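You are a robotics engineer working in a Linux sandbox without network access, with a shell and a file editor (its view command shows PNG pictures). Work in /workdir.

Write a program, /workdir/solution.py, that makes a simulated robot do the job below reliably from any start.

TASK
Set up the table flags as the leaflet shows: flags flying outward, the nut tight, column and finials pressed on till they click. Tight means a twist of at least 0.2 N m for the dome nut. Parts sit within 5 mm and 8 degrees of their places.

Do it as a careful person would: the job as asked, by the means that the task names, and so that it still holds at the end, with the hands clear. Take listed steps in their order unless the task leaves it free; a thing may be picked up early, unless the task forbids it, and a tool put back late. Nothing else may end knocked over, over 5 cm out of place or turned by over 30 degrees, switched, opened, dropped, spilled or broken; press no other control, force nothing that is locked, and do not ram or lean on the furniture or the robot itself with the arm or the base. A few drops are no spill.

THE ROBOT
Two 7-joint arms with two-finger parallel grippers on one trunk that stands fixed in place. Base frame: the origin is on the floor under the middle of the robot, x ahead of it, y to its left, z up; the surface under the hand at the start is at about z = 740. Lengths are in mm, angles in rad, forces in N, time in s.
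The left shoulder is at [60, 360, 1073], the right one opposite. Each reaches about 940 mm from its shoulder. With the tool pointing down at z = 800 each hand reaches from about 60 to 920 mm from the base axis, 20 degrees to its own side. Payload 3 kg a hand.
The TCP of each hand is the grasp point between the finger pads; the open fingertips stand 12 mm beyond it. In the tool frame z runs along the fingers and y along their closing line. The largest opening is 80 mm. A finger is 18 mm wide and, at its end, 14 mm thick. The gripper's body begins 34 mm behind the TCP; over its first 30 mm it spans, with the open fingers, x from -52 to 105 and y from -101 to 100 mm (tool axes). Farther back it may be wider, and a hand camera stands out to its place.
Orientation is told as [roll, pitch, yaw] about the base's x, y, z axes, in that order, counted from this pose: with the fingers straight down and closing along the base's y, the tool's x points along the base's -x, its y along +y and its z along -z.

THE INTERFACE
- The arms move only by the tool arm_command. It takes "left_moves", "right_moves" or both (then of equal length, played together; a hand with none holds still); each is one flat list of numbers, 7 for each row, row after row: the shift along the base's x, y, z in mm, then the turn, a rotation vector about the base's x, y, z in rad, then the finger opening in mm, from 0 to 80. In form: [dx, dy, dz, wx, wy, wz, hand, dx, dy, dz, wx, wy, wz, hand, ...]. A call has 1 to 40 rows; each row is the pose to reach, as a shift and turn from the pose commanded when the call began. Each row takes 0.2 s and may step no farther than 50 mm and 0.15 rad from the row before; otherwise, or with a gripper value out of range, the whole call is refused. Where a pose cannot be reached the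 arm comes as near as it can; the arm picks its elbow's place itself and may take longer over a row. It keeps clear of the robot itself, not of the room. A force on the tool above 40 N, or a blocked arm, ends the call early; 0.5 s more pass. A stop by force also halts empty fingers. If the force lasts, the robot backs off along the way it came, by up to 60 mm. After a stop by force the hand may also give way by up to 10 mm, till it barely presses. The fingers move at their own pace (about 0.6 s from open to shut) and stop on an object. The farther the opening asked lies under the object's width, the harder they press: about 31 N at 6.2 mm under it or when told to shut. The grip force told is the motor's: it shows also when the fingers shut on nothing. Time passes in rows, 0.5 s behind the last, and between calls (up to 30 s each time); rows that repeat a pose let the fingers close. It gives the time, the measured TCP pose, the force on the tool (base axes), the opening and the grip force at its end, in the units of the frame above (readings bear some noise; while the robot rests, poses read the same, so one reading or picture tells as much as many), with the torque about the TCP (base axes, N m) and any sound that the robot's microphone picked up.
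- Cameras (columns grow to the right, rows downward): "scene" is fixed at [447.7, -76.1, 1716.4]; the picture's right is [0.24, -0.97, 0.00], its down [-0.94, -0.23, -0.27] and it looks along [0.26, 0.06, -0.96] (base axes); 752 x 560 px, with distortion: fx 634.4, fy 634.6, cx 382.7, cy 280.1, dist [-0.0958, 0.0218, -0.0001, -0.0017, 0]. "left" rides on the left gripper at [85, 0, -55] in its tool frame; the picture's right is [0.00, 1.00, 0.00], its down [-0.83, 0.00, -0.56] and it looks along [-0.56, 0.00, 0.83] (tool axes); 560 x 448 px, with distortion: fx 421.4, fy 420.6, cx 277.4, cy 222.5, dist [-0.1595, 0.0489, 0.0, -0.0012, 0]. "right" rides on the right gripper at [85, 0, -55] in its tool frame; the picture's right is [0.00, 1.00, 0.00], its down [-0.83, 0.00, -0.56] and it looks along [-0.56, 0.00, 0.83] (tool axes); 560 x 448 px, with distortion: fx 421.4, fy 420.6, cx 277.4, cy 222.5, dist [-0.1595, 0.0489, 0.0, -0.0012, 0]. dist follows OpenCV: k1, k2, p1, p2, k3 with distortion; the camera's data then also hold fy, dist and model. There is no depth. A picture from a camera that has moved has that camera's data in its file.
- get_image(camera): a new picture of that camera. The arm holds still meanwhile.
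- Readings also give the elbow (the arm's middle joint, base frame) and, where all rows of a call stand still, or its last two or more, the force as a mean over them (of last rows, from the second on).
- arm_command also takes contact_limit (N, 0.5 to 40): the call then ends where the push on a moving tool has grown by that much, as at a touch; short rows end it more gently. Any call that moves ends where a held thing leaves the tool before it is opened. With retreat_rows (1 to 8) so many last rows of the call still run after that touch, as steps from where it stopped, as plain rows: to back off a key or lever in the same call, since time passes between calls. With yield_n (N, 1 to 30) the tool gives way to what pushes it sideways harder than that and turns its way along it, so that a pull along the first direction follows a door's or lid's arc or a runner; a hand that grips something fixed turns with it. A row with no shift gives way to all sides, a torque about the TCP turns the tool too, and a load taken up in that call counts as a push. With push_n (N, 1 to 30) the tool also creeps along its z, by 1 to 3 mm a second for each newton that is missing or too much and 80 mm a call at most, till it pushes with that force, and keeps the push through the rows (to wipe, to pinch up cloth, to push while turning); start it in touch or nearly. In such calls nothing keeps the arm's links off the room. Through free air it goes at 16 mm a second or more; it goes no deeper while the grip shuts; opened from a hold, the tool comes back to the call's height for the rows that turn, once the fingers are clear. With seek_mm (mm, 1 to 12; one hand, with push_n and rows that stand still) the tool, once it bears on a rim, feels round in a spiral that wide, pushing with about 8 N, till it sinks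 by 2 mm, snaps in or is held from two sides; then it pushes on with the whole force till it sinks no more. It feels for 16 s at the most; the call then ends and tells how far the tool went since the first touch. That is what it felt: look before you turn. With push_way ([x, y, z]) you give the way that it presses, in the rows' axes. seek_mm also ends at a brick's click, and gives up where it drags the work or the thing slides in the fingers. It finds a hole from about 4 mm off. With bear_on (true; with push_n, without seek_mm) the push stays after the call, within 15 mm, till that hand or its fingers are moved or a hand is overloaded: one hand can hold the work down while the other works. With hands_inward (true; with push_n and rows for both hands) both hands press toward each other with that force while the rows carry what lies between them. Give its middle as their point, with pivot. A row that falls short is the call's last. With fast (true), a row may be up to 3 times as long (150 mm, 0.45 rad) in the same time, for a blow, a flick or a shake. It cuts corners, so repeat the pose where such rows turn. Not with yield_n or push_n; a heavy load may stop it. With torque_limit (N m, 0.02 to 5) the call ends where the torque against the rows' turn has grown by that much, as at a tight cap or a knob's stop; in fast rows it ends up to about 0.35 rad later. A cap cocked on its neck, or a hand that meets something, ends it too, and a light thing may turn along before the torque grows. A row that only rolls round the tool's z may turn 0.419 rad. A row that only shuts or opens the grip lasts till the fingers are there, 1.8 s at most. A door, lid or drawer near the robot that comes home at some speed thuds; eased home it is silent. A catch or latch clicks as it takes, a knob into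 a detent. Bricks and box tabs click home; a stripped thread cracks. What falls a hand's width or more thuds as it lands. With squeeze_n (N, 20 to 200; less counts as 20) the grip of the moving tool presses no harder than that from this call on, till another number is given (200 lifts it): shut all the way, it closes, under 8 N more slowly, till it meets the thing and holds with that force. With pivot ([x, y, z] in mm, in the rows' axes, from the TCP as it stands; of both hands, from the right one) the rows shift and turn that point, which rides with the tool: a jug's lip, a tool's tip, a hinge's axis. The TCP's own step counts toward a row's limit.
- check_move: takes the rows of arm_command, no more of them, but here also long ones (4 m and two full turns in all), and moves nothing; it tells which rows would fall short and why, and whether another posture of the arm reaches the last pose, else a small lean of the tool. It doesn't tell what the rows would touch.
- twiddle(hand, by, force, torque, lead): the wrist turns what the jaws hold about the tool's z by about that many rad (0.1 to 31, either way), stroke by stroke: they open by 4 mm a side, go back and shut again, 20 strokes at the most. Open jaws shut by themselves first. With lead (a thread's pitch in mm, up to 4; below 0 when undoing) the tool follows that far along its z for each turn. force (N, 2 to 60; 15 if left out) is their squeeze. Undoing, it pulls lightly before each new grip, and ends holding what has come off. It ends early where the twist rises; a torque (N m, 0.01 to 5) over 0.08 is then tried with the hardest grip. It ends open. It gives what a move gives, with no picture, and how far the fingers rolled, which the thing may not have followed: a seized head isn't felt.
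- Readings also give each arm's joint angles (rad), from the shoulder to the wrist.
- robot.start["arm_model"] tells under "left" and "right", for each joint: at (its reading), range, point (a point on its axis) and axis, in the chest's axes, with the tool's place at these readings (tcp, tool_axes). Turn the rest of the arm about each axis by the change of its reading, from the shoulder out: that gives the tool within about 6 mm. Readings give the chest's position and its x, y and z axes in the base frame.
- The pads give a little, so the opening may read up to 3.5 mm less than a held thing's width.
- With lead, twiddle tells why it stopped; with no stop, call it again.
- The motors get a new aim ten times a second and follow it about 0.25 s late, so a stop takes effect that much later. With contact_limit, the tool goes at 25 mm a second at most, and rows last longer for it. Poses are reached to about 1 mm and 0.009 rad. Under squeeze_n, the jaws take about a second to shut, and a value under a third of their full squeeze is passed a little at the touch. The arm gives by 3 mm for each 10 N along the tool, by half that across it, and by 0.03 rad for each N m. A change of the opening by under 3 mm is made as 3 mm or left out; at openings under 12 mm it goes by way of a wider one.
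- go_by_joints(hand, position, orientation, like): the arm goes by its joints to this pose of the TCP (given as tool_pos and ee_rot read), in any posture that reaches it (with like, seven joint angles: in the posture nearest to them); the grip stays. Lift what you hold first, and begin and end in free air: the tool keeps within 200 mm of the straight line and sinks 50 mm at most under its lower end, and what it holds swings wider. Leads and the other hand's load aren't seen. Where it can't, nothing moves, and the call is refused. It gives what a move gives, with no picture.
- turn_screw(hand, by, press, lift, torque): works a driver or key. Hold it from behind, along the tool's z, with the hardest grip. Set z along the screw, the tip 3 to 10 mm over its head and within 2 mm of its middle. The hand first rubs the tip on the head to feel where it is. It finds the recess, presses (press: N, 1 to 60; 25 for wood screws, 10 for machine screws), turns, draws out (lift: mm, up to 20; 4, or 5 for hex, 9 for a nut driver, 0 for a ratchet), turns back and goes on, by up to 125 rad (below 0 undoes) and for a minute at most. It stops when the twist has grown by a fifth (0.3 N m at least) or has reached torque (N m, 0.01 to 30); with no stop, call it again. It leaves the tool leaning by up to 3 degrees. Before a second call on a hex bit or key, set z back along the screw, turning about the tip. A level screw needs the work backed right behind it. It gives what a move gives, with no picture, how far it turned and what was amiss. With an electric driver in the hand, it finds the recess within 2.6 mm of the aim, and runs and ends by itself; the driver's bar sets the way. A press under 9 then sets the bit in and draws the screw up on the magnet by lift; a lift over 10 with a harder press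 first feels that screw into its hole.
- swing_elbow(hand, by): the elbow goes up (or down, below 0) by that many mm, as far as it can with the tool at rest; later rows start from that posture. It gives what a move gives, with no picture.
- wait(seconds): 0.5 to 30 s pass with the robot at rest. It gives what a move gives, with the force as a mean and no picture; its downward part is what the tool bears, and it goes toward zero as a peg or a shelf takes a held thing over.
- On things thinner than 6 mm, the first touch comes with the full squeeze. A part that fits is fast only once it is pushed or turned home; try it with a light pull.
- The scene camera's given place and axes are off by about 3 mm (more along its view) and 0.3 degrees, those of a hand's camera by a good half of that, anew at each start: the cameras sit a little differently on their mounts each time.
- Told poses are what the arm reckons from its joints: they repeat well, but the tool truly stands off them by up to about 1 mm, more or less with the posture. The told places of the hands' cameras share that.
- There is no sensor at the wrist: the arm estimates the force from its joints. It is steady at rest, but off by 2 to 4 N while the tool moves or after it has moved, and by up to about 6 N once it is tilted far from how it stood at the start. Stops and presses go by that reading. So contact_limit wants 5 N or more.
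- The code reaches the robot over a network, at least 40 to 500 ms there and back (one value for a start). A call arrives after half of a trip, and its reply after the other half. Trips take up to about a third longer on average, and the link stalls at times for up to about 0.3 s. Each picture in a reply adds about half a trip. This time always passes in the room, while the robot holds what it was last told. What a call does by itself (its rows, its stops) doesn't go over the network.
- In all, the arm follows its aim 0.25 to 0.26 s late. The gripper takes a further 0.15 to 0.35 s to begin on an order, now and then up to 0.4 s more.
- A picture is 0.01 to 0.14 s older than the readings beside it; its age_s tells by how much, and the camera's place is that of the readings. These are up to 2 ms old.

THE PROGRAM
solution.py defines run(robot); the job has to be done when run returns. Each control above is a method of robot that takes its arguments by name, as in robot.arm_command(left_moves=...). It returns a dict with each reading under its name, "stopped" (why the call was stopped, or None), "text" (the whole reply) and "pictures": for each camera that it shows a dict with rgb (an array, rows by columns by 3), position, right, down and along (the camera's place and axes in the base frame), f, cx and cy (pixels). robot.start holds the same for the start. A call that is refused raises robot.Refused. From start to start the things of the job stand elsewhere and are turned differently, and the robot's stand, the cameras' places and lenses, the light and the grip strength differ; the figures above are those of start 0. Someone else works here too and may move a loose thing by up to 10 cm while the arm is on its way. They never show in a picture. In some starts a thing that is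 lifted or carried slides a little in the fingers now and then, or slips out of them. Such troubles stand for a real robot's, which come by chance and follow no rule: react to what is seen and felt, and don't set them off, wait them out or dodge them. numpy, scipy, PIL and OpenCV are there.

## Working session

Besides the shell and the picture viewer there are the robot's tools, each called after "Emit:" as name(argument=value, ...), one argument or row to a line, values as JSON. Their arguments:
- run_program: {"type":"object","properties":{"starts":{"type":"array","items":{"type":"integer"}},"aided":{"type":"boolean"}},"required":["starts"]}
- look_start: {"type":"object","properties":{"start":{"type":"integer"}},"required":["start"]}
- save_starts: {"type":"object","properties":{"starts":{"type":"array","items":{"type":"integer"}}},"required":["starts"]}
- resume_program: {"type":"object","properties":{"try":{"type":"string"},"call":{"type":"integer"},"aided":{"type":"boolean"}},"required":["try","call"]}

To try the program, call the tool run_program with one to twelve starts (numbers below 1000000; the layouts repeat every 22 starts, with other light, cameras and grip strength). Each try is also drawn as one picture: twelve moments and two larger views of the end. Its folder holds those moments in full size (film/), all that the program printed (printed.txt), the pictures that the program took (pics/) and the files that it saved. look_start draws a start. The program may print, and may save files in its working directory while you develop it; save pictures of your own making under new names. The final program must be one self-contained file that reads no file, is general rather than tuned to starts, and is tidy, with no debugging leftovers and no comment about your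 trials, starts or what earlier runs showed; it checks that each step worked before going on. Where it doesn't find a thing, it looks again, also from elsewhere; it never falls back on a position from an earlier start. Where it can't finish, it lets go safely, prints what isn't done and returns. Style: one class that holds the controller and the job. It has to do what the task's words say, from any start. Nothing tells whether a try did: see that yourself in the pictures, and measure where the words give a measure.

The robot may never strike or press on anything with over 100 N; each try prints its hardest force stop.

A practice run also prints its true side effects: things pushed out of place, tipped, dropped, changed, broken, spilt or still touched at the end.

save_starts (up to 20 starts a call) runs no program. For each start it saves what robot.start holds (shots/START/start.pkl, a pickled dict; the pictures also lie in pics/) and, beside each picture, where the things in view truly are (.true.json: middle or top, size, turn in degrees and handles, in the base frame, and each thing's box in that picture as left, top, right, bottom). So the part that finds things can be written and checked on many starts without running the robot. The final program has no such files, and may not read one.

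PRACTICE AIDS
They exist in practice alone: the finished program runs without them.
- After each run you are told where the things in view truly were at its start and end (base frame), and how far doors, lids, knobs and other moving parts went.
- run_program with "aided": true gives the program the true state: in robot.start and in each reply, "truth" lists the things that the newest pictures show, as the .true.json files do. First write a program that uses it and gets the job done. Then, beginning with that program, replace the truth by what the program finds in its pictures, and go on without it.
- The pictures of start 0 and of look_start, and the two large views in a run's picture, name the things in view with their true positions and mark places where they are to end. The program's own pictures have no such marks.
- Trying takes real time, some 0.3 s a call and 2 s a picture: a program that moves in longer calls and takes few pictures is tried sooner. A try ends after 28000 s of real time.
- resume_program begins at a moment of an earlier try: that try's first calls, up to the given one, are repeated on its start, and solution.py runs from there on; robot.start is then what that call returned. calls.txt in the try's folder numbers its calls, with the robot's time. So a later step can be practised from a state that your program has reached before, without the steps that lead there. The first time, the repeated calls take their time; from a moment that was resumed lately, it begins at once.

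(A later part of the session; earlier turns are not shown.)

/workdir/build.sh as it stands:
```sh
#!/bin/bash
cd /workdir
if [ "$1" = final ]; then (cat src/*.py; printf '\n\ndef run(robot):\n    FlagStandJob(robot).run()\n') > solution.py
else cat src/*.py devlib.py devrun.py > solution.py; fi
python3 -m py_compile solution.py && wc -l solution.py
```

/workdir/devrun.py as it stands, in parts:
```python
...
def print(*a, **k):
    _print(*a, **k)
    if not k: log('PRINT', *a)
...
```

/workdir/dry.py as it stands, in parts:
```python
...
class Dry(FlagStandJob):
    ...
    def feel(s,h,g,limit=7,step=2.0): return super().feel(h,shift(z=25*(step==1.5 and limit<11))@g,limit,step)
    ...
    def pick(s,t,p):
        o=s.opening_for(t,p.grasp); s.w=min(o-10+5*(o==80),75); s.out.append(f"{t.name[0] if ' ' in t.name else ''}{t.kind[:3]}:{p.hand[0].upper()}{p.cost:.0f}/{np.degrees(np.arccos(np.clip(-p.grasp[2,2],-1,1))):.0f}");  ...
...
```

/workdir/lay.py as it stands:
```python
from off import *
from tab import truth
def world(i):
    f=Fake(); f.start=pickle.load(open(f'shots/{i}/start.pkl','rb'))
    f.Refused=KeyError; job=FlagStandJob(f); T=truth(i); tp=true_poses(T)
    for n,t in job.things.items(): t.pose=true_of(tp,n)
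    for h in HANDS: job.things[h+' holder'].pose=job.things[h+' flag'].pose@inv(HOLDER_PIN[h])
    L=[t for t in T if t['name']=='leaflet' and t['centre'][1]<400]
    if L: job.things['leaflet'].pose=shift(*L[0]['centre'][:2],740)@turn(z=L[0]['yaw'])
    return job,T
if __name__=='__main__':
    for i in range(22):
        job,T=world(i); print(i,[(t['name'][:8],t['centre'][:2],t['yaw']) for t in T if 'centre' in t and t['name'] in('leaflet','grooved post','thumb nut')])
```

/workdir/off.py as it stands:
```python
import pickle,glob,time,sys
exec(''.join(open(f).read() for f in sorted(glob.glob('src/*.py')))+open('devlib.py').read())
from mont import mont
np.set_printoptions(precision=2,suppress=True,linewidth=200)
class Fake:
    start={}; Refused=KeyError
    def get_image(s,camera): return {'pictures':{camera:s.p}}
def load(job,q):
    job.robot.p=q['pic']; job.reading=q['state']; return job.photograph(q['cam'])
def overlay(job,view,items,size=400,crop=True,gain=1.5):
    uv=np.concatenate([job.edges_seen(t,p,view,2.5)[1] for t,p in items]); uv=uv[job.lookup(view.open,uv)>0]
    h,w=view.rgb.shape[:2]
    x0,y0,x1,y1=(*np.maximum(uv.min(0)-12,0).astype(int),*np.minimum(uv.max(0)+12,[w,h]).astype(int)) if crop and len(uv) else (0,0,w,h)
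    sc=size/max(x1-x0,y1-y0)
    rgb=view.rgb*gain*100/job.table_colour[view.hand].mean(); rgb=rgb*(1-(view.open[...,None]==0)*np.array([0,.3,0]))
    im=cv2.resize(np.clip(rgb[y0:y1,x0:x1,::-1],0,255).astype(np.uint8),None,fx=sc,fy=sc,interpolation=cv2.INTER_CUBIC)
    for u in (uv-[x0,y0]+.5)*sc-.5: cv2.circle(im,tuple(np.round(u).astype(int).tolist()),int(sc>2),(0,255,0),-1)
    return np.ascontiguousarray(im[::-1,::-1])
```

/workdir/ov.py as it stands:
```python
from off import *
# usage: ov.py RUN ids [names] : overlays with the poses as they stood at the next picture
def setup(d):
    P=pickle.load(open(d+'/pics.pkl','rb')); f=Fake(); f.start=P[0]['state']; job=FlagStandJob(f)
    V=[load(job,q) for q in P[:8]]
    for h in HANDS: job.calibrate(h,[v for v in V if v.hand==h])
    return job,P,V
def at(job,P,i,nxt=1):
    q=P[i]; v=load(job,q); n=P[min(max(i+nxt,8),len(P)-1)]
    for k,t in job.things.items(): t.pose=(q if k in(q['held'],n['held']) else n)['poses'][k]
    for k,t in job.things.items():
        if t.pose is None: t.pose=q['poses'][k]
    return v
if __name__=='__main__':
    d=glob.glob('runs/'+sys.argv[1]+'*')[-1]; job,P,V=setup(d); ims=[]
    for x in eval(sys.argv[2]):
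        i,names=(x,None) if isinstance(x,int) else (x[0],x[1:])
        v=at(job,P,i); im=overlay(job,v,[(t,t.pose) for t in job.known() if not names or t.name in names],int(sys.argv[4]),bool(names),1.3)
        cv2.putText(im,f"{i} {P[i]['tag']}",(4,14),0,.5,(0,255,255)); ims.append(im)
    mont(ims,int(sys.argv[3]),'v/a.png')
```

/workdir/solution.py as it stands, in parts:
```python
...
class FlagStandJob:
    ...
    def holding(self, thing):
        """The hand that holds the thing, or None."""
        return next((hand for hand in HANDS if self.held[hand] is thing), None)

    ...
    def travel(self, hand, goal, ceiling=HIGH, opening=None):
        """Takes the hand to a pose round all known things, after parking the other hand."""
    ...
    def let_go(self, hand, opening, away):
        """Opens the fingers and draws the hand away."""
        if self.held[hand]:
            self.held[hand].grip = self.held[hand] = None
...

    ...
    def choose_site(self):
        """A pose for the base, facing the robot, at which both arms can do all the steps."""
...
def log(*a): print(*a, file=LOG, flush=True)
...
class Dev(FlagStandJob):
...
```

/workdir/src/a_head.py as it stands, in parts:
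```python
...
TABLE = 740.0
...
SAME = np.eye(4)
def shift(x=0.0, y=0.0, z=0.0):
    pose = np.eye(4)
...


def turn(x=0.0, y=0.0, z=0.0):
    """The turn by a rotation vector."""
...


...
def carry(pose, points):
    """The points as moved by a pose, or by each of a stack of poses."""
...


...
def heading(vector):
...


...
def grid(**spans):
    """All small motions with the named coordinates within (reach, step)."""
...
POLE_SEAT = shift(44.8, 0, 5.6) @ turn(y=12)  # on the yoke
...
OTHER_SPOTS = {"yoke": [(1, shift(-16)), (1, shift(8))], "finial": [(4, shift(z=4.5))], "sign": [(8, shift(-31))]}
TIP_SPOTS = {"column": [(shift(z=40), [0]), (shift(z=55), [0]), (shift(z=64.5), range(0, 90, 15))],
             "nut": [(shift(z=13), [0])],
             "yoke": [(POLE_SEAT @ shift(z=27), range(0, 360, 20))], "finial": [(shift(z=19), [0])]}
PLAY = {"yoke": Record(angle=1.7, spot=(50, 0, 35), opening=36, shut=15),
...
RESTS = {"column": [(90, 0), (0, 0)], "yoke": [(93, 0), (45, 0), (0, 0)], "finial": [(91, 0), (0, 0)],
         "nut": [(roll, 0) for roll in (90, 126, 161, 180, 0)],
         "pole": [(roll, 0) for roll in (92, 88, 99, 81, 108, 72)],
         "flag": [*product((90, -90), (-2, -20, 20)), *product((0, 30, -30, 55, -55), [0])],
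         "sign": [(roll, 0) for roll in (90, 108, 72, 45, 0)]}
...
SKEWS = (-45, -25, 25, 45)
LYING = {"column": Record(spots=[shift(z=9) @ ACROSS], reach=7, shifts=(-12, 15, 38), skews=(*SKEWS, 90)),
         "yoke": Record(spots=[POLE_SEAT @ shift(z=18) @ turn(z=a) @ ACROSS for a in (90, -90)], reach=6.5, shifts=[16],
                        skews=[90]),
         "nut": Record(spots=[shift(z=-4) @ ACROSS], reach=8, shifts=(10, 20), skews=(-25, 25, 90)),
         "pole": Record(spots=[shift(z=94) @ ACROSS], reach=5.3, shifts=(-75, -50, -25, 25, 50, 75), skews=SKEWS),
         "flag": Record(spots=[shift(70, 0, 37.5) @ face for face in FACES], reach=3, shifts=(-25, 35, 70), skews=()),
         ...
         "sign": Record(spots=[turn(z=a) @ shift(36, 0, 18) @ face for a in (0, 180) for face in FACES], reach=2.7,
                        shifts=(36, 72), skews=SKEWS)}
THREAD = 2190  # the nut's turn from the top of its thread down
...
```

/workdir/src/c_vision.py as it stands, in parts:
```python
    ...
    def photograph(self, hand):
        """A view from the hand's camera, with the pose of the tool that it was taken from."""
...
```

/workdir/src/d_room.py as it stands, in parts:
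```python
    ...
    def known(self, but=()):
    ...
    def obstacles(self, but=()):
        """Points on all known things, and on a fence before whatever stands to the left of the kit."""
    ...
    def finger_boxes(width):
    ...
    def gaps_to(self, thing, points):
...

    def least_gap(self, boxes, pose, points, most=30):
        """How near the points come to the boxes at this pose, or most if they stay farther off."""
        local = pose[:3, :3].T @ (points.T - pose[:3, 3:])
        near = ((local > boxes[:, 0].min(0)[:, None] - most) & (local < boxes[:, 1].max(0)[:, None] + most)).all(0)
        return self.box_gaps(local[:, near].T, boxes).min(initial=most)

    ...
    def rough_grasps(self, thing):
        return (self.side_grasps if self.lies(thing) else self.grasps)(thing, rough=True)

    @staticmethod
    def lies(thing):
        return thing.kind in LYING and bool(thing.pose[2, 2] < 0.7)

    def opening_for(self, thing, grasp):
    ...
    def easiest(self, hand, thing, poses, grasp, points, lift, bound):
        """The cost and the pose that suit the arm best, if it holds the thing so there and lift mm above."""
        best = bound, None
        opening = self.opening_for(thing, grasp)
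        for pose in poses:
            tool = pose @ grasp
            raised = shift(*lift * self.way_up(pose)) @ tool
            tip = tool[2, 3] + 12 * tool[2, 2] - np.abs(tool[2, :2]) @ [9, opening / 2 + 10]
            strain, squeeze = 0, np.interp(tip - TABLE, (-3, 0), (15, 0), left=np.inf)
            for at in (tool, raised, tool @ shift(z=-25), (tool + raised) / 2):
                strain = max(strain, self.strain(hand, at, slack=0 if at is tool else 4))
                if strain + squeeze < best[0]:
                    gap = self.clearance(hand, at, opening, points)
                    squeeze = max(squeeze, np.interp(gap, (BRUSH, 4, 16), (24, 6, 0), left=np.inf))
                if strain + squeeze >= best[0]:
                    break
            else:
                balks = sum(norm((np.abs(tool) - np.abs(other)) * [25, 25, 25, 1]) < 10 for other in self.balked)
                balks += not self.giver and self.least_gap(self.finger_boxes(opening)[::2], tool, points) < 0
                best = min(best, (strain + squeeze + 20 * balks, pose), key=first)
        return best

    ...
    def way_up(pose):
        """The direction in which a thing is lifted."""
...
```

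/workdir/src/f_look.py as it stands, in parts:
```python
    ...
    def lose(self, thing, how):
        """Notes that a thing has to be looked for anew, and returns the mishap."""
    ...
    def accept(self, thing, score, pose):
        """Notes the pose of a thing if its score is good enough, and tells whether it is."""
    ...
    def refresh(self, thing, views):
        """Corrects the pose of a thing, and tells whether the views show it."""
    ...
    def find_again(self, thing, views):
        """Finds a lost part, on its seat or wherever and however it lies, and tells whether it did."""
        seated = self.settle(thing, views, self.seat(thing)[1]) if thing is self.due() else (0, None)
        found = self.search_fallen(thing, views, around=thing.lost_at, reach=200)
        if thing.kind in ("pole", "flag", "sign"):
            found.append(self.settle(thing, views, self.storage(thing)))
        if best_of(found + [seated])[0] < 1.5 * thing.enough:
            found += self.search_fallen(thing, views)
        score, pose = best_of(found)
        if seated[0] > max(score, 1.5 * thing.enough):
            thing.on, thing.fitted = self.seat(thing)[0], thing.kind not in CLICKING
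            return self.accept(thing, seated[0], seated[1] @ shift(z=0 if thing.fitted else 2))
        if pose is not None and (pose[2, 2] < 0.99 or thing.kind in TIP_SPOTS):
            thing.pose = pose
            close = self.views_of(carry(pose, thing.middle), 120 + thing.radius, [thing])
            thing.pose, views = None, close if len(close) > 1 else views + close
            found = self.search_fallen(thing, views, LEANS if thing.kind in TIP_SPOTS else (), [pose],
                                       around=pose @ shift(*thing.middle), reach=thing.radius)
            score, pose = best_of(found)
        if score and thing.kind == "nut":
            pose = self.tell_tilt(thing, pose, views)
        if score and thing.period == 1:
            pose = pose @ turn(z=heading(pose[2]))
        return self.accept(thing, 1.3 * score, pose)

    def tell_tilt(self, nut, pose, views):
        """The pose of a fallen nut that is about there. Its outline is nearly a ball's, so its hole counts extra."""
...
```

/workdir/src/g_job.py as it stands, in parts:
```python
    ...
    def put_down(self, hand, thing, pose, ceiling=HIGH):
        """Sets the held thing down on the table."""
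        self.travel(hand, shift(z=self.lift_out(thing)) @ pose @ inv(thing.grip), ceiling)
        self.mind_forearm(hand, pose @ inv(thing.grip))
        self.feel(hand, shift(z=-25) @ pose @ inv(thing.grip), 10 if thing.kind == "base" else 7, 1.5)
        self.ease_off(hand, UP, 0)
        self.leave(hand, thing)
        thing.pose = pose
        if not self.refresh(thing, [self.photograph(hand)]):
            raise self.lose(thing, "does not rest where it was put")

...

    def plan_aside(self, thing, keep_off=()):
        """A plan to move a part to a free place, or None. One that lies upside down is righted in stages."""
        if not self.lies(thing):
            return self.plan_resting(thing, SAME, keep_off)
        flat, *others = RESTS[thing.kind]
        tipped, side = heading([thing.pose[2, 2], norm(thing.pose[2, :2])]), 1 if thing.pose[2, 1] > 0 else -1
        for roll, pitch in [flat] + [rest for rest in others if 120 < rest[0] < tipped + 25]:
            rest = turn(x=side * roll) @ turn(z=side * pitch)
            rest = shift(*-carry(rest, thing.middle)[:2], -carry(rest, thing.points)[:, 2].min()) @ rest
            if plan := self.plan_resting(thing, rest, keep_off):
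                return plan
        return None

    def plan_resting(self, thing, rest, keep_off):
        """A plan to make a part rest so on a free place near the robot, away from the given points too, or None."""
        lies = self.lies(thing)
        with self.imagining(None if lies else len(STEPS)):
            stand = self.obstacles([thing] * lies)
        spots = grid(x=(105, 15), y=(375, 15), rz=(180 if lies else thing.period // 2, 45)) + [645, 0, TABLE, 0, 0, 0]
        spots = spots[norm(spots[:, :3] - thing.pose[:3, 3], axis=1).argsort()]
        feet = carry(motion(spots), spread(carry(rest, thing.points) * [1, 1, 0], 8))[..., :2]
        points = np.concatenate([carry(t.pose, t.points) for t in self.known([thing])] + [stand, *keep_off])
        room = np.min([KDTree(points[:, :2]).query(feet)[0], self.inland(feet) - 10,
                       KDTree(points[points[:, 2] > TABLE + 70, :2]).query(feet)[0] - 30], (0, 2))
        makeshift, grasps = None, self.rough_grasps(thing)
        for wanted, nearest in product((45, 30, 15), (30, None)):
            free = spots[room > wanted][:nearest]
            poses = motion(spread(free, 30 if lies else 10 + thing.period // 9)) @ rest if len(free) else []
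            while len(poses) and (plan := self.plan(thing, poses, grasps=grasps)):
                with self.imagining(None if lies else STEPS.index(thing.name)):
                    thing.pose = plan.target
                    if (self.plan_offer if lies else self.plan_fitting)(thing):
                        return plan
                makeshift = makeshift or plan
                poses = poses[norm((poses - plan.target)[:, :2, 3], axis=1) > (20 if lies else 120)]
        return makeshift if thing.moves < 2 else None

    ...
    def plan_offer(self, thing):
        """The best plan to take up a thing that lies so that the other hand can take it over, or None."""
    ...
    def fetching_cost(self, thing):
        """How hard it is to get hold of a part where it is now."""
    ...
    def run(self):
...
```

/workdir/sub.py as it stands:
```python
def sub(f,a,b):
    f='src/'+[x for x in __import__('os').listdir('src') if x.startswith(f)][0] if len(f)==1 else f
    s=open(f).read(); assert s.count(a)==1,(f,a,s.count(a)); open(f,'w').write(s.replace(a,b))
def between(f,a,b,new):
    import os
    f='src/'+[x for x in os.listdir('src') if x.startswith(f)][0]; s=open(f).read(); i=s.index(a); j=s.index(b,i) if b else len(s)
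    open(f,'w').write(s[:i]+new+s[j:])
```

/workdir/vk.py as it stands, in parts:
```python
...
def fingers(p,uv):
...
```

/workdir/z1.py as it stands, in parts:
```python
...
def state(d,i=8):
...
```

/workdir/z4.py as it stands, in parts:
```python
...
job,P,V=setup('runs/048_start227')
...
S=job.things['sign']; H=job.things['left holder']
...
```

```bash
cd /workdir && cp -r src src_bak8 && cat > e1.py <<'E'
from sub import *
sub('a','''(shift(z=64.5), range(0, 90, 15))],
             "nut": [(shift(z=13), [0])],
             "yoke": [(POLE_SEAT @ shift(z=27), range(0, 360, 20))], "finial": [(shift(z=19), [0])]}''','''(shift(z=64.5), range(0, 90, 3))],
             "nut": [(shift(z=13), (0, 5, 10))],
             "yoke": [(POLE_SEAT @ shift(z=27), range(0, 360, 20))], "finial": [(shift(z=19), (0, 5, 10))]}''')
sub('a','shifts=(36, 72), skews=SKEWS)}','shifts=(-6, 18, 36), skews=SKEWS)}')
sub('d','''        return (self.side_grasps if self.lies(thing) else self.grasps)(thing, rough=True)

    @staticmethod
    def lies(thing):
        return thing.kind in LYING and bool(thing.pose[2, 2] < 0.7)
''','''        """All ways to hold a thing for moving it about. One that lies propped up is also taken with level fingers."""
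        result = (self.side_grasps if self.lies(thing) else self.grasps)(thing, rough=True)
        for cost, grasp in result * self.is_propped(thing):
            tips = thing.pose @ grasp @ shift(z=12)
            slope = heading([-tips[2, 2], tips[2, 1]])
            if 4 < abs(slope) < 45:
                lower_edge = shift(z=abs(tips[2, 1]) * (5 - self.opening_for(thing, grasp) / 2))
                result.append((cost + 3, inv(thing.pose) @ lower_edge @ tips @ turn(x=slope) @ shift(z=-12)))
        return sorted(result, key=first)

    @staticmethod
    def lies(thing):
        return thing.kind in LYING and bool(thing.pose[2, 2] < 0.7)

    def is_propped(self, thing):
        """Whether a part that has flat sides lies on none of them."""
        return self.lies(thing) and thing.period > 1 and bool(np.abs(thing.pose[2, :3]).max() < 0.996)
''')
between('g','''    def plan_aside(''','''    def plan_resting(''','''    def plan_aside(self, thing, keep_off=()):
        """A plan to move a part to a free place, or None.

        One that lies upside down is righted in stages, and one that lies propped up may be left to tip over.
        """
        if not self.lies(thing):
            return self.plan_resting(thing, SAME, keep_off)
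        flat, *others = RESTS[thing.kind]
        tipped, side = heading([thing.pose[2, 2], norm(thing.pose[2, :2])]), 1 if thing.pose[2, 1] > 0 else -1
        rests = [turn(x=side * roll) @ turn(z=side * pitch)
                 for roll, pitch in [flat] + [rest for rest in others if 120 < rest[0] < tipped + 25]]
        for rest in rests + [thing.pose] * self.is_propped(thing):
            rest = shift(*-carry(rest, thing.middle)[:2], -carry(rest, thing.points)[:, 2].min()) @ rest
            if plan := self.plan_resting(thing, rest, keep_off):
                return plan
        return None

''')
sub('g','''                    if (self.plan_offer if lies else self.plan_fitting)(thing):''','''                    if self.is_propped(thing) or (self.plan_offer if lies else self.plan_fitting)(thing):''')
sub('g','''        if not self.refresh(thing, [self.photograph(hand)]):
            raise self.lose(thing, "does not rest where it was put")''','''        if self.is_propped(thing) or not self.refresh(thing, [self.photograph(hand)]):
            raise self.lose(thing, "does not rest as it was put")''')
sub('f','''            pose = pose @ turn(z=heading(pose[2]))
        return self.accept(thing, 1.3 * score, pose)''','''            pose = pose @ turn(z=heading(pose[2]))
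        elif score:
            pose = shift(z=np.clip(-self.ground_gap(carry(pose, thing.points)), 0, 3)) @ pose
        return self.accept(thing, 1.3 * score, pose)''')
sub('d','''    def least_gap(self''','''    def ground_gap(self, points):
        """How near the points come to the table, the base and the holders; below 0 inside."""
        slabs = [thing for thing in self.known() if thing.kind in ("base", "holder")]
        return np.min([points[:, 2] - TABLE] + [self.gaps_to(slab, points) for slab in slabs])

    def least_gap(self''')
E
python3 e1.py && ./build.sh && cat > z5.py <<'E'
from z4 import *
import time
print(job.ground_gap(carry(S.pose,S.points)))
S.pose=shift(z=np.clip(-job.ground_gap(carry(S.pose,S.points)),0,3))@S.pose; print(carry(S.pose,S.middle))
for i in range(3):
    t0=time.time(); p=job.plan_offer(S); q=job.plan_aside(S); print(time.time()-t0, job.fetching_cost(S))
    for x in (p,q):
        if x:
            o=job.opening_for(S,x.grasp); tool=x.source@x.grasp
            print(round(x.cost),x.hand,o,(inv(H.pose)@tool)[:3,[1,2,3]].T.ravel(),job.least_gap(job.finger_boxes(o),tool,job.obstacles([S])),job.ground_gap(carry(tool,[[a,b*(o/2+c),12] for a in(-9,0,9) for b in(-1,1) for c in(0,7,14)])))
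    job.balked.append(q.source@q.grasp)
E
export OMP_NUM_THREADS=1 OPENBLAS_NUM_THREADS=1 MALLOC_TRIM_THRESHOLD_=1000000000 MALLOC_MMAP_THRESHOLD_=1000000000; python3 z5.py & python3 z1.py; wait
```

```text
2222 solution.py
runs/032_start115 [0.0, -0.1, 1072.9] leaf [1044.9  -52.2] -83.0 [([1045.0, -53.0], -83.0)] col [891.9  91.8] 47 pole [799. 143.] 34.2
runs/034_start115 [0.0, -0.1, 1072.9] leaf [1044.9  -52.3] -83.0 [([1045.0, -53.0], -83.0)] col [891.9  91.6] 47 pole [799.1 143. ] 33.6
runs/038_start203 [-0.1, 0.0, 1073.0] leaf [1045.9  -53.5] -83.1 [([1045.0, -53.0], -83.0)] col [892.8  90.8] 48 pole [799.1 142.2] 32.1
runs/045_start115 [0.0, -0.1, 1072.9] leaf [1044.9  -52.5] -83.0 [([1045.0, -53.0], -83.0)] col [891.9  91.7] 47 pole [799.  142.9] 33.7
runs/048_start225 [0.2, 0.1, 1073.1] leaf [1045.8  -55.2] -83.1 [([1045.0, -53.0], -83.0)] col [892.8  89.3] 49 pole [799.2 141.5] 32.6
-2.2623502756503058
[701.98 264.91 759.93]
2.4008164405822754 24.26737670827488
29 left 46 [ -0.07  -0.96   0.28   0.32  -0.29  -0.9  -36.49 -16.65  31.27] 0.10638755948031786 -4.857501503723483
2.02874493598938 24.26737670827488
29 left 46 [ -0.07  -0.96   0.28   0.48  -0.28  -0.83 -18.93 -17.8   31.87] 0.5113410681361561 -4.770669630694556
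1.8612968921661377 24.26737670827488
45 left 46 [  0.07   0.96  -0.28  -0.02  -0.28  -0.96   0.21 -20.12  28.86] -2.9136465216331455 -5.004147864000288
```

```bash
cd /workdir && cat > e2.py <<'E'
from sub import *
sub('d','''    def ground_gap(self, points):
        """How near the points come to the table, the base and the holders; below 0 inside."""
        slabs = [thing for thing in self.known() if''','''    def ground_gap(self, points, but=()):
        """How near the points come to the table, the base and the holders; below 0 inside."""
        slabs = [thing for thing in self.known(but) if''')
sub('d','''        opening = self.opening_for(thing, grasp)
        for pose in poses:
            tool = pose @ grasp
            raised = shift(*lift * self.way_up(pose)) @ tool
            tip = tool[2, 3] + 12 * tool[2, 2] - np.abs(tool[2, :2]) @ [9, opening / 2 + 10]
            strain, squeeze = 0, np.interp(tip - TABLE, (-3, 0), (15, 0), left=np.inf)
            for at in (tool, raised, tool @ shift(z=-25), (tool + raised) / 2):
                strain = max(strain, self.strain(hand, at, slack=0 if at is tool else 4))
''','''        opening = self.opening_for(thing, grasp)
        tips = np.concatenate([grid(x=(9, 9), y=(5, 5))[:, :3] + [0, side * (opening / 2 + 5), 12] for side in (1, -1)])
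        for pose in poses:
            tool = pose @ grasp
            strain = self.strain(hand, tool) if carry(tool, tips)[:, 2].min() > TABLE - 3 else np.inf
            if strain >= best[0]:
                continue
            squeeze = np.interp(self.ground_gap(carry(tool, tips), [thing]), (-3, 0), (15, 0), left=np.inf)
            raised = shift(*lift * self.way_up(pose)) @ tool
            for at in (tool, raised, tool @ shift(z=-25), (tool + raised) / 2):
                strain = max(strain, self.strain(hand, at, slack=4))
''')
E
python3 e2.py && ./build.sh && export OMP_NUM_THREADS=1 OPENBLAS_NUM_THREADS=1 MALLOC_TRIM_THRESHOLD_=1000000000 MALLOC_MMAP_THRESHOLD_=1000000000; python3 z5.py; cat dry4.py dry3.py | head -70
```

```text
2225 solution.py
-2.2623502756503058
[701.98 264.91 759.93]
4.662157773971558 24.26737670827488
25 left 48 [ -0.08  -1.     0.     0.    -0.    -1.   -41.93 -20.31  24.29] 0.281836013618546 0.28205051386464675
6.799400568008423 25.053726636513545
26 left 48 [  0.03   1.    -0.     0.17  -0.    -0.99  41.51 -26.23  25.75] 1.200797780047203 0.41216521479009316
7.239272356033325 26.279268330103726
29 left 48 [ -0.18  -0.98   0.    -0.32   0.06  -0.94 -35.24 -20.3   26.74] 1.6033952226541395 0.4572623647911769
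from dry import *
import off
D=pickle.load(open('v/drops.pkl','rb')); J={}
def case(k):
    i,n,poses=D[k]; job=J[i]=J.get(i) or make(i)
    for m,p in poses.items(): job.things[m].pose=p
    for m in STEPS:
        t=job.things[m]; on,seat=job.seat(t); t.fitted=bool(norm((seat-t.pose)[:3,3])<3); t.on=on if t.fitted else None
    job.site=poses['base']
    return job,job.things[n]
def one5(k):
    job,t=case(k); a=job.fetching_cost(t); b=None
    if a==np.inf:
        with job.imagining():
            for r in job.riders(job.things['base']): r.pose=None
            b=job.fetching_cost(t)
    return k,t.kind,a,b,carry(t.pose,t.middle).round(),round(t.pose[2,2],2),(inv(job.site)@t.pose@shift(*t.middle))[:2,3].round()
if __name__=='__main__':
    A=Pool(2).map(one5,range(len(D)),8); pickle.dump([a[0] for a in A if a[2]==np.inf],open('v/hard.pkl','wb'))
    for kind in RESTS:
        B=[a for a in A if a[1]==kind]; print(kind,len(B),'easy',sum(a[2]<30 for a in B),'ok',sum(a[2]<np.inf for a in B),'w/o stand',sum(a[2]<np.inf or a[3]<np.inf for a in B))
        for a in [a for a in B if a[2]==np.inf][:12]: print('   ',a[0],round(a[3],0),*a[4:])
from dry import *
import off
# can a fallen part be got at? realistic places: near the start of its way, often rolled up to something
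FLAT=dict(column=(90,0),yoke=(93,0),nut=(90,0),finial=(91,0),pole=(92,0),flag=(90,-2.3),sign=(90,0))
def trial(job,t,goal,rng):
    old=t.pose; r=FLAT[t.kind] if t.kind!='nut' or rng.random()<.5 else (0,0); rest=turn(x=r[0]*rng.choice([1,-1]))@turn(z=r[1]); rest=shift(*-carry(rest,t.middle)[:2],740-carry(rest,t.points)[:,2].min())@rest
    pts=job.obstacles([t]); sub=t.points[::3]
    def gap(p): q=carry(p,sub); return min(job.gaps_to(o,q).min() for o in job.known([t]))
    for k in range(999):
        xy=old[:2,3]+rng.random()**2*(goal-old)[:2,3]+rng.normal(size=2)*35; p=shift(*xy)@turn(z=rng.uniform(0,360))@rest
        if job.inland(xy)<10: continue
        ok=False
        for z in (0,12.5,18.5):
            if gap(shift(z=z)@p)>.3 and (z==0 or min(job.gaps_to(o,np.array([[*xy,740+z-1.5]]))[0] for o in job.known([t]) if o.kind in('base','holder'))<0): ok=True; p=shift(z=z)@p; break
        if ok: break
    if t.period==1 and r[0] and z==0:
        d=np.cross(p[:3,2],UP)*rng.choice([1,-1])
        for k in range(int(rng.random()*100)):
            if gap(shift(*d)@p)<.3 or job.inland(p[:3,3]+d)<15 or p[0,3]>930: break
            p=shift(*d)@p
    if t.period==1: p=p@turn(z=heading(p[2]))
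    g=gap(p)
    with job.imagining():
        t.pose=p; t0=time.process_time()
        pl=job.plan(t,[p],grasps=(job.side_grasps if job.lies(t) else job.grasps)(t,True),lift=12)
        return t.kind,bool(pl),f"{t.name} {carry(p,t.middle).round()} ax{p[:3,2].round(1)} gap{g:.0f} {time.process_time()-t0:.0f}s",time.process_time()-t0,{n:x.pose for n,x in job.things.items()},t.name
def one3(i):
    job=make(i); rng=np.random.default_rng(i); off.print=lambda *a:0; R=[]
    try: S=pickle.load(open(f'v/st{i}.pkl','rb'))
    except OSError:
        S=[]; pick=job.pick
        def spy(t,p):
            if t.kind!='base': S.append((t.name,p.target,{n:x.pose for n,x in job.things.items()}))
            pick(t,p)
        job.pick=spy; job.run(); pickle.dump(S,open(f'v/st{i}.pkl','wb')); job=make(i)
    for n,goal,poses in S:
        for k,p in poses.items(): job.things[k].pose=p
        t=job.things[n]
        if not KINDS or t.kind in KINDS: R+=[(i,*trial(job,t,goal,rng)) for k in range(3 if t.kind in TIP_SPOTS else 1)]
    return R
KINDS=sys.argv[2:]
if __name__=='__main__':
    A=sum(Pool(2).map(one3,eval(sys.argv[1]),1),[]); pickle.dump([a for a in A if not a[2]],open('v/fails.pkl','wb'))
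    for k in FLAT:
        B=[a for a in A if a[1]==k]
        if B: print(k,sum(a[2] for a in B),'/',len(B),f'{max(a[4] for a in B):.0f}s')
        for a in [a for a in B if not a[2]][:4]: print('   ',a[0],a[3][:260])
```

```bash
cd /workdir && export OMP_NUM_THREADS=1 OPENBLAS_NUM_THREADS=1 MALLOC_TRIM_THRESHOLD_=1000000000 MALLOC_MMAP_THRESHOLD_=1000000000 && ./build.sh && sed -n '/def easiest/,/def drawn_back/p' src/d_room.py && time timeout 560 python3 dry.py "range(22)" | cut -c1-200
```

```text
2225 solution.py
    def easiest(self, hand, thing, poses, grasp, points, lift, bound):
        """The cost and the pose that suit the arm best, if it holds the thing so there and lift mm above."""
        best = bound, None
        opening = self.opening_for(thing, grasp)
        tips = np.concatenate([grid(x=(9, 9), y=(5, 5))[:, :3] + [0, side * (opening / 2 + 5), 12] for side in (1, -1)])
        for pose in poses:
            tool = pose @ grasp
            strain = self.strain(hand, tool) if carry(tool, tips)[:, 2].min() > TABLE - 3 else np.inf
            if strain >= best[0]:
                continue
            squeeze = np.interp(self.ground_gap(carry(tool, tips), [thing]), (-3, 0), (15, 0), left=np.inf)
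            raised = shift(*lift * self.way_up(pose)) @ tool
            for at in (tool, raised, tool @ shift(z=-25), (tool + raised) / 2):
                strain = max(strain, self.strain(hand, at, slack=4))
                if strain + squeeze < best[0]:
                    gap = self.clearance(hand, at, opening, points)
                    squeeze = max(squeeze, np.interp(gap, (BRUSH, 4, 16), (24, 6, 0), left=np.inf))
                if strain + squeeze >= best[0]:
                    break
            else:
                balks = sum(norm((np.abs(tool) - np.abs(other)) * [25, 25, 25, 1]) < 10 for other in self.balked)
                balks += not self.giver and self.least_gap(self.finger_boxes(opening)[::2], tool, points) < 0
                best = min(best, (strain + squeeze + 20 * balks, pose), key=first)
        return best

    def drawn_back(self, hand, tool, thing, opening):
0 18s gap7 in24 al15/1.8  bas:R2/0>710,-73,-90 sig:L18/10 OK
1 20s gap24 in47 al13/1.1  bas:R4/0>710,-34,-90 OK
2 26s gap14 in25 al18/1.8  bas:R4/0>690,-85,-120 lfla:L17/20 OK
3 21s gap24 in60 al19/1.1  yok:L18/27>615,-30 bas:L7/10>730,104,-105 yok:L15/0 OK
4 18s gap23 in17 al17/1.1  bas:L8/10>710,89,-105 OK
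5 292s gap7 in41 al24/1.1  col:L30/25>675,330 bas:R6/0>690,-56,-75 lfin:L27/23>600,210 OK
6 16s gap23 in43 al17/1.1  bas:L5/10>730,24,-90 OK
7 24s gap20 in68 al21/1.1  col:L8/0>570,375 nut:L11/18>570,-60 bas:L4/0>710,11,-90 OK
8 43s gap22 in38 al24/1.1  col:L18/18>645,315 rfin:R1/0>570,-60 bas:R3/0>690,-11,-105 OK
9 30s gap15 in47 al16/1.8  yok:R2/0>660,-315 bas:R11/20>710,-39,-105 OK
10 15s gap15 in59 al17/1.1  bas:L4/0>710,70,-105 OK
11 28s gap24 in55 al17/1.1  lfin:L9/10>570,-150 bas:L4/10>730,50,-90 OK
12 25s gap12 in68 al22/2.0  nut:R11/5>570,-225 bas:R5/0>710,-89,-75 OK
13 20s gap13 in66 al20/1.1  nut:L13/15>570,-45 bas:L3/0>690,52,-105 OK
14 52s gap4 in89 al21/1.1  col:L27/35>615,-150 bas:R5/0>710,-28,-90 rfin:L11/18>615,210 OK
15 21s gap23 in49 al13/1.0  yok:R7/12>570,120 bas:R3/0>690,-93,-90 yok:R19/10 OK
16 78s gap2 in46 al25/1.1  bas:L4/0>690,6,-90 rfin:R17/20>585,-60 OK
17 36s gap7 in47 al27/1.9  lfin:L22/18>585,-15 bas:R1/0>690,-68,-105 OK
18 26s gap12 in68 al26/1.1  rfin:L26/37>570,300 bas:L3/0>690,7,-120 OK
19 16s gap15 in59 al17/1.0  bas:R8/0>710,-31,-90 OK
real	9m20.012s
user	0m0.443s
sys	0m0.099s
```

```bash
cd /workdir && export OMP_NUM_THREADS=1 OPENBLAS_NUM_THREADS=1 MALLOC_TRIM_THRESHOLD_=1000000000 MALLOC_MMAP_THRESHOLD_=1000000000 && (timeout 300 python3 dry.py "[20,21]" | cut -c1-200) ; cat > z6.py <<'E'
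from z1 import *
import cProfile,pstats
job,P=state('runs/048_start225'); T=job.things
cProfile.run("print(job.fetching_cost(T['column']),job.fetching_cost(T['left finial']))",'/tmp/p')
pstats.Stats('/tmp/p').sort_stats('cumtime').print_stats(16)
E
python3 z6.py | grep -v '^$' | cut -c1-140 | tail -22
```

```text
20 188s gap12 in43 al13/1.1  bas:R2/0>690,-63,-75 rfin:R28/37>630,-225 rfla:R14/20 OK
21 24s gap11 in28 al29/1.8  yok:L15/11>600,0 nut:L17/32>555,180 bas:L1/0>690,25,-90 yok:R16/0 OK
32.60586135221331 inf
Thu Dec 24 18:30:06 2026    /tmp/p
         1941907 function calls in 3.638 seconds
   Ordered by: cumulative time
   List reduced from 151 to 16 due to restriction <16>
   ncalls  tottime  percall  cumtime  percall filename:lineno(function)
        1    0.000    0.000    3.638    3.638 {built-in method builtins.exec}
        1    0.000    0.000    3.637    3.637 <string>:1(<module>)
        2    0.011    0.006    3.637    1.819 <string>:1822(fetching_cost)
     3116    0.160    0.000    3.462    0.001 <string>:956(easiest)
    21307    0.041    0.000    1.478    0.000 <string>:763(strain)
    21950    1.069    0.000    1.376    0.000 <string>:731(posture)
     6236    0.150    0.000    0.930    0.000 <string>:92(grid)
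      643    0.010    0.000    0.514    0.001 <string>:774(clearance)
     2204    0.086    0.000    0.323    0.000 <string>:703(least_gap)
     4067    0.199    0.000    0.276    0.000 <string>:689(box_gaps)
    47329    0.197    0.000    0.224    0.000 <string>:51(carry)
      643    0.055    0.000    0.210    0.000 <string>:783(arm_gap)
      621    0.008    0.000    0.172    0.000 <string>:698(ground_gap)
```

```bash
cd /workdir && cat > e3.py <<'E'
from sub import *
sub('d','''        tips = np.concatenate([grid(x=(9, 9), y=(5, 5))[:, :3] + [0, side * (opening / 2 + 5), 12] for side in (1, -1)])
''','''        tips = np.array([(x, side * (opening / 2 + y), 12) for x in (-9, 0, 9) for y in (0, 5, 10) for side in (1, -1)])
''')
E
python3 e3.py; awk 'length>120' src/*.py; cat xflip.py; cat devrun.py; grep -n "def \|^class" devlib.py
```

```text
# experiment: tumble a part over a free place, COUNT times, and stop when it is fitted
_insert = Dev.insert
def tumbling(self, hand, thing, spin):
    if not hasattr(self, 'rng'):
        self.rng = np.random.default_rng(int(self.robot.start['left_tool_pos'][0] * 10) + SEED); self.left = {n: COUNT for n in NAMES}
    if self.left.get(thing.name):
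        self.left[thing.name] -= 1
        pts = self.obstacles([thing]); spots = grid(x=(60, 10), y=(330, 10))[:, :3] + [640, 0, TABLE]
        room = np.minimum(KDTree(pts[:, :2]).query(spots[:, :2])[0], self.inland(spots) - 40)
        for spot in spots[np.argsort(-room)][:200]:
            a = self.rng.uniform(0, 6.28); lean = self.rng.uniform(45, 70)
            tool = shift(*spot + self.rng.uniform(70, 130) * UP) @ turn(lean * np.cos(a), lean * np.sin(a)) @ DOWN
            if self.strain(hand, tool) < 10 and self.clearance(hand, tool, 50, pts) > 15:
                self.travel(hand, tool); log('DROP', thing.name, carry(thing.pose, thing.middle))
                self.robot.arm_command(**{hand + '_moves': [0] * 6 + [min(80, self.reading[hand + '_width'] + 20)]})
                self.send(hand, [self.tool[hand]] * 3)
    return _insert(self, hand, thing, spin)
Dev.insert = tumbling
_advance = Dev.advance
Dev.advance = lambda self: all(self.things[n].fitted for n in NAMES) or _advance(self)

import pickle, time, traceback
np.set_printoptions(precision=1, suppress=True, linewidth=200)
class Spy:
    def __init__(s, robot):
        s.r = robot; s.start = robot.start; s.Refused = robot.Refused; s.n = 0; s.truth = robot.start.get('truth')
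    def __getattr__(s, name):
        def call(**k):
            s.n += 1; r = getattr(s.r, name)(**k); s.last = r
            if 'truth' in r and name == 'get_image': s.truth = r['truth']
            ex = [x[:170] for x in r['text'].split('\n') if name != 'get_image' and not x.startswith(('left_', 'right_', 'chest', 'time', 'left joints', 'right joints', 'stops so far'))]
            if ex: log('   !', s.n, ex)
            return r
        return call
LOG = open('log.txt', 'w')
def log(*a): print(*a, file=LOG, flush=True)
_print = print
def print(*a, **k):
    _print(*a, **k)
    if not k: log('PRINT', *a)
def brief(a):
    if isinstance(a, Record): return getattr(a, 'name', None) or (f"plan({a.hand},{a.cost:.1f},tilt {np.degrees(np.arccos(np.clip(-a.grasp[2,2],-1,1))):.0f})" if hasattr(a, 'grasp') else 'rec')
    if isinstance(a, np.ndarray) and a.shape == (4, 4): return f"{a[:3,3]}/{heading(a[:,0]):.0f}"
    if isinstance(a, (list, tuple)): return '[' + ','.join(brief(x) for x in a[:2]) + ']'
    if isinstance(a, float): return f'{a:.2f}'
    return str(a)[:40]
class Dev(FlagStandJob):
    pics = []; tag = ''
    def photograph(self, hand):
        v = super().photograph(hand)
        self.pics.append(dict(tag=self.tag, cam=hand, pic=self.robot.last['pictures'][hand], truth=self.robot.last.get('truth'), call=self.robot.n,
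                              state={k: x for k, x in self.reading.items() if k not in ('pictures', 'truth', 'arm_model')},
                              poses={n: t.pose for n, t in self.things.items()}, held=self.held[hand] and self.held[hand].name))
        v.n = len(self.pics) - 1
        return v
    def errors(self, things):
        tp = true_poses(self.robot.truth); out = []
        for t in things:
            if t.pose is None or t.kind == 'leaflet': continue
            c = np.array(CENTRES[t.kind]); T = true_of(tp, t.name, t.pose)
            if T is not None and norm(carry(t.pose, c) - carry(T, c)) < 150:
                p = max(t.period, 1e-3); out.append(f"{t.name} s={t.score:.2f} err {carry(t.pose, c) - carry(T, c)} {(heading(t.pose[:,0]) - heading(T[:,0]) + p / 2) % p - p / 2:.1f}")
        return out
def traced(name, after):
    f = getattr(FlagStandJob, name)
    def g(self, *a, **k):
        head = f"[{self.robot.n} p{len(self.pics)} t{self.reading['time']:.0f}] {name}({', '.join(map(brief, a))})"
        if not after: log(head); self.tag = name + ' ' + ' '.join(brief(x) for x in a if isinstance(x, Record))
        t = time.process_time(); r = f(self, *a, **k); t = time.process_time() - t
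        if after:
            h = a[0] if a and isinstance(a[0], str) and a[0] in HANDS else None
            log('   ', head, '->', brief(r), f'{t:.1f}s' if t > 1 else '', *self.errors([x for x in a if isinstance(x, Record) and hasattr(x, 'kind')] if name.startswith(('re','loc','find')) else []),
                *([self.reading[h + '_force'], self.reading[h + '_moment'][2], self.reading[h + '_width'], self.reading[h + '_gripper_force'], self.tool[h][:3, 3]] if h else []))
        return r
    setattr(Dev, name, g)
for n in 'sweep survey pick put_down set_aside install insert place_base screw_on let_go look_at_stand hold_out withdraw straighten lay_down tighten views_of move_stand take_hold'.split():
    if hasattr(FlagStandJob, n): traced(n, False)
for n in 'refresh refit_grip refit_seat locate find_again feel lower press roll line_up choose_site set_fingers narrowing'.split():
    if hasattr(FlagStandJob, n): traced(n, True)
def run(robot):
    job = Dev(Spy(robot))
    try: job.run()
    except Exception as e: log(traceback.format_exc()); print('FAILED', repr(e))
    finally:
        log('cpu', time.process_time()); pickle.dump(job.pics, open('pics.pkl', 'wb'))
2:def true_poses(truth):
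15:def true_of(tp, name, near=None):
```

```bash
cd /workdir && cat > xprop.py <<'E'

# experiment: lay the sign against the rail of its holder, and stop once it is held upright again
_advance = Dev.advance
def propping(self):
    S = self.things['sign']
    if not hasattr(self, 'rng'):
        self.rng = r = np.random.default_rng(int(self.robot.start['left_tool_pos'][0] * 10) + SEED)
        self.site = self.choose_site(); H = self.things['left holder'].pose
        for k in range(30):
            foot = H @ shift(r.uniform(-22, 2), r.uniform(-22, -11), 12) @ turn(z=r.uniform(-8, 8))
            goal = foot @ shift(y=-3, z=0.7) @ turn(x=20) @ shift(y=3)
            plan = self.plan(S, [goal])
            if plan: break
        self.pick(S, plan); h = plan.hand
        self.travel(h, shift(z=25) @ goal @ inv(S.grip)); self.feel(h, goal @ inv(S.grip), 7, 2)
        log('PROP', inv(H) @ goal)
        self.let_go(h, 12, self.tool[h] @ shift(z=-45))
        raise self.lose(S, 'was propped')
    return (self.holding(S) and not self.giver and not self.lies(S)) or _advance(self)
Dev.advance = propping
Dev.clear_hands = lambda self: None
E
./build.sh && (echo "SEED=1"; cat xprop.py) >> solution.py && python3 -c "import ast;ast.parse(open('solution.py').read())" && grep -n "tips = " solution.py && export OMP_NUM_THREADS=1 OPENBLAS_NUM_THREADS=1 && python3 dry.py "[0,6]"
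```

```text
2225 solution.py
935:            tips = thing.pose @ grasp @ shift(z=12)
960:        tips = np.array([(x, side * (opening / 2 + y), 12) for x in (-9, 0, 9) for y in (0, 5, 10) for side in (1, -1)])
0 17s gap7 in24 al15/1.8  bas:R2/0>710,-73,-90 sig:L18/10 OK
6 16s gap23 in43 al17/1.1  bas:L5/10>730,24,-90 OK
```

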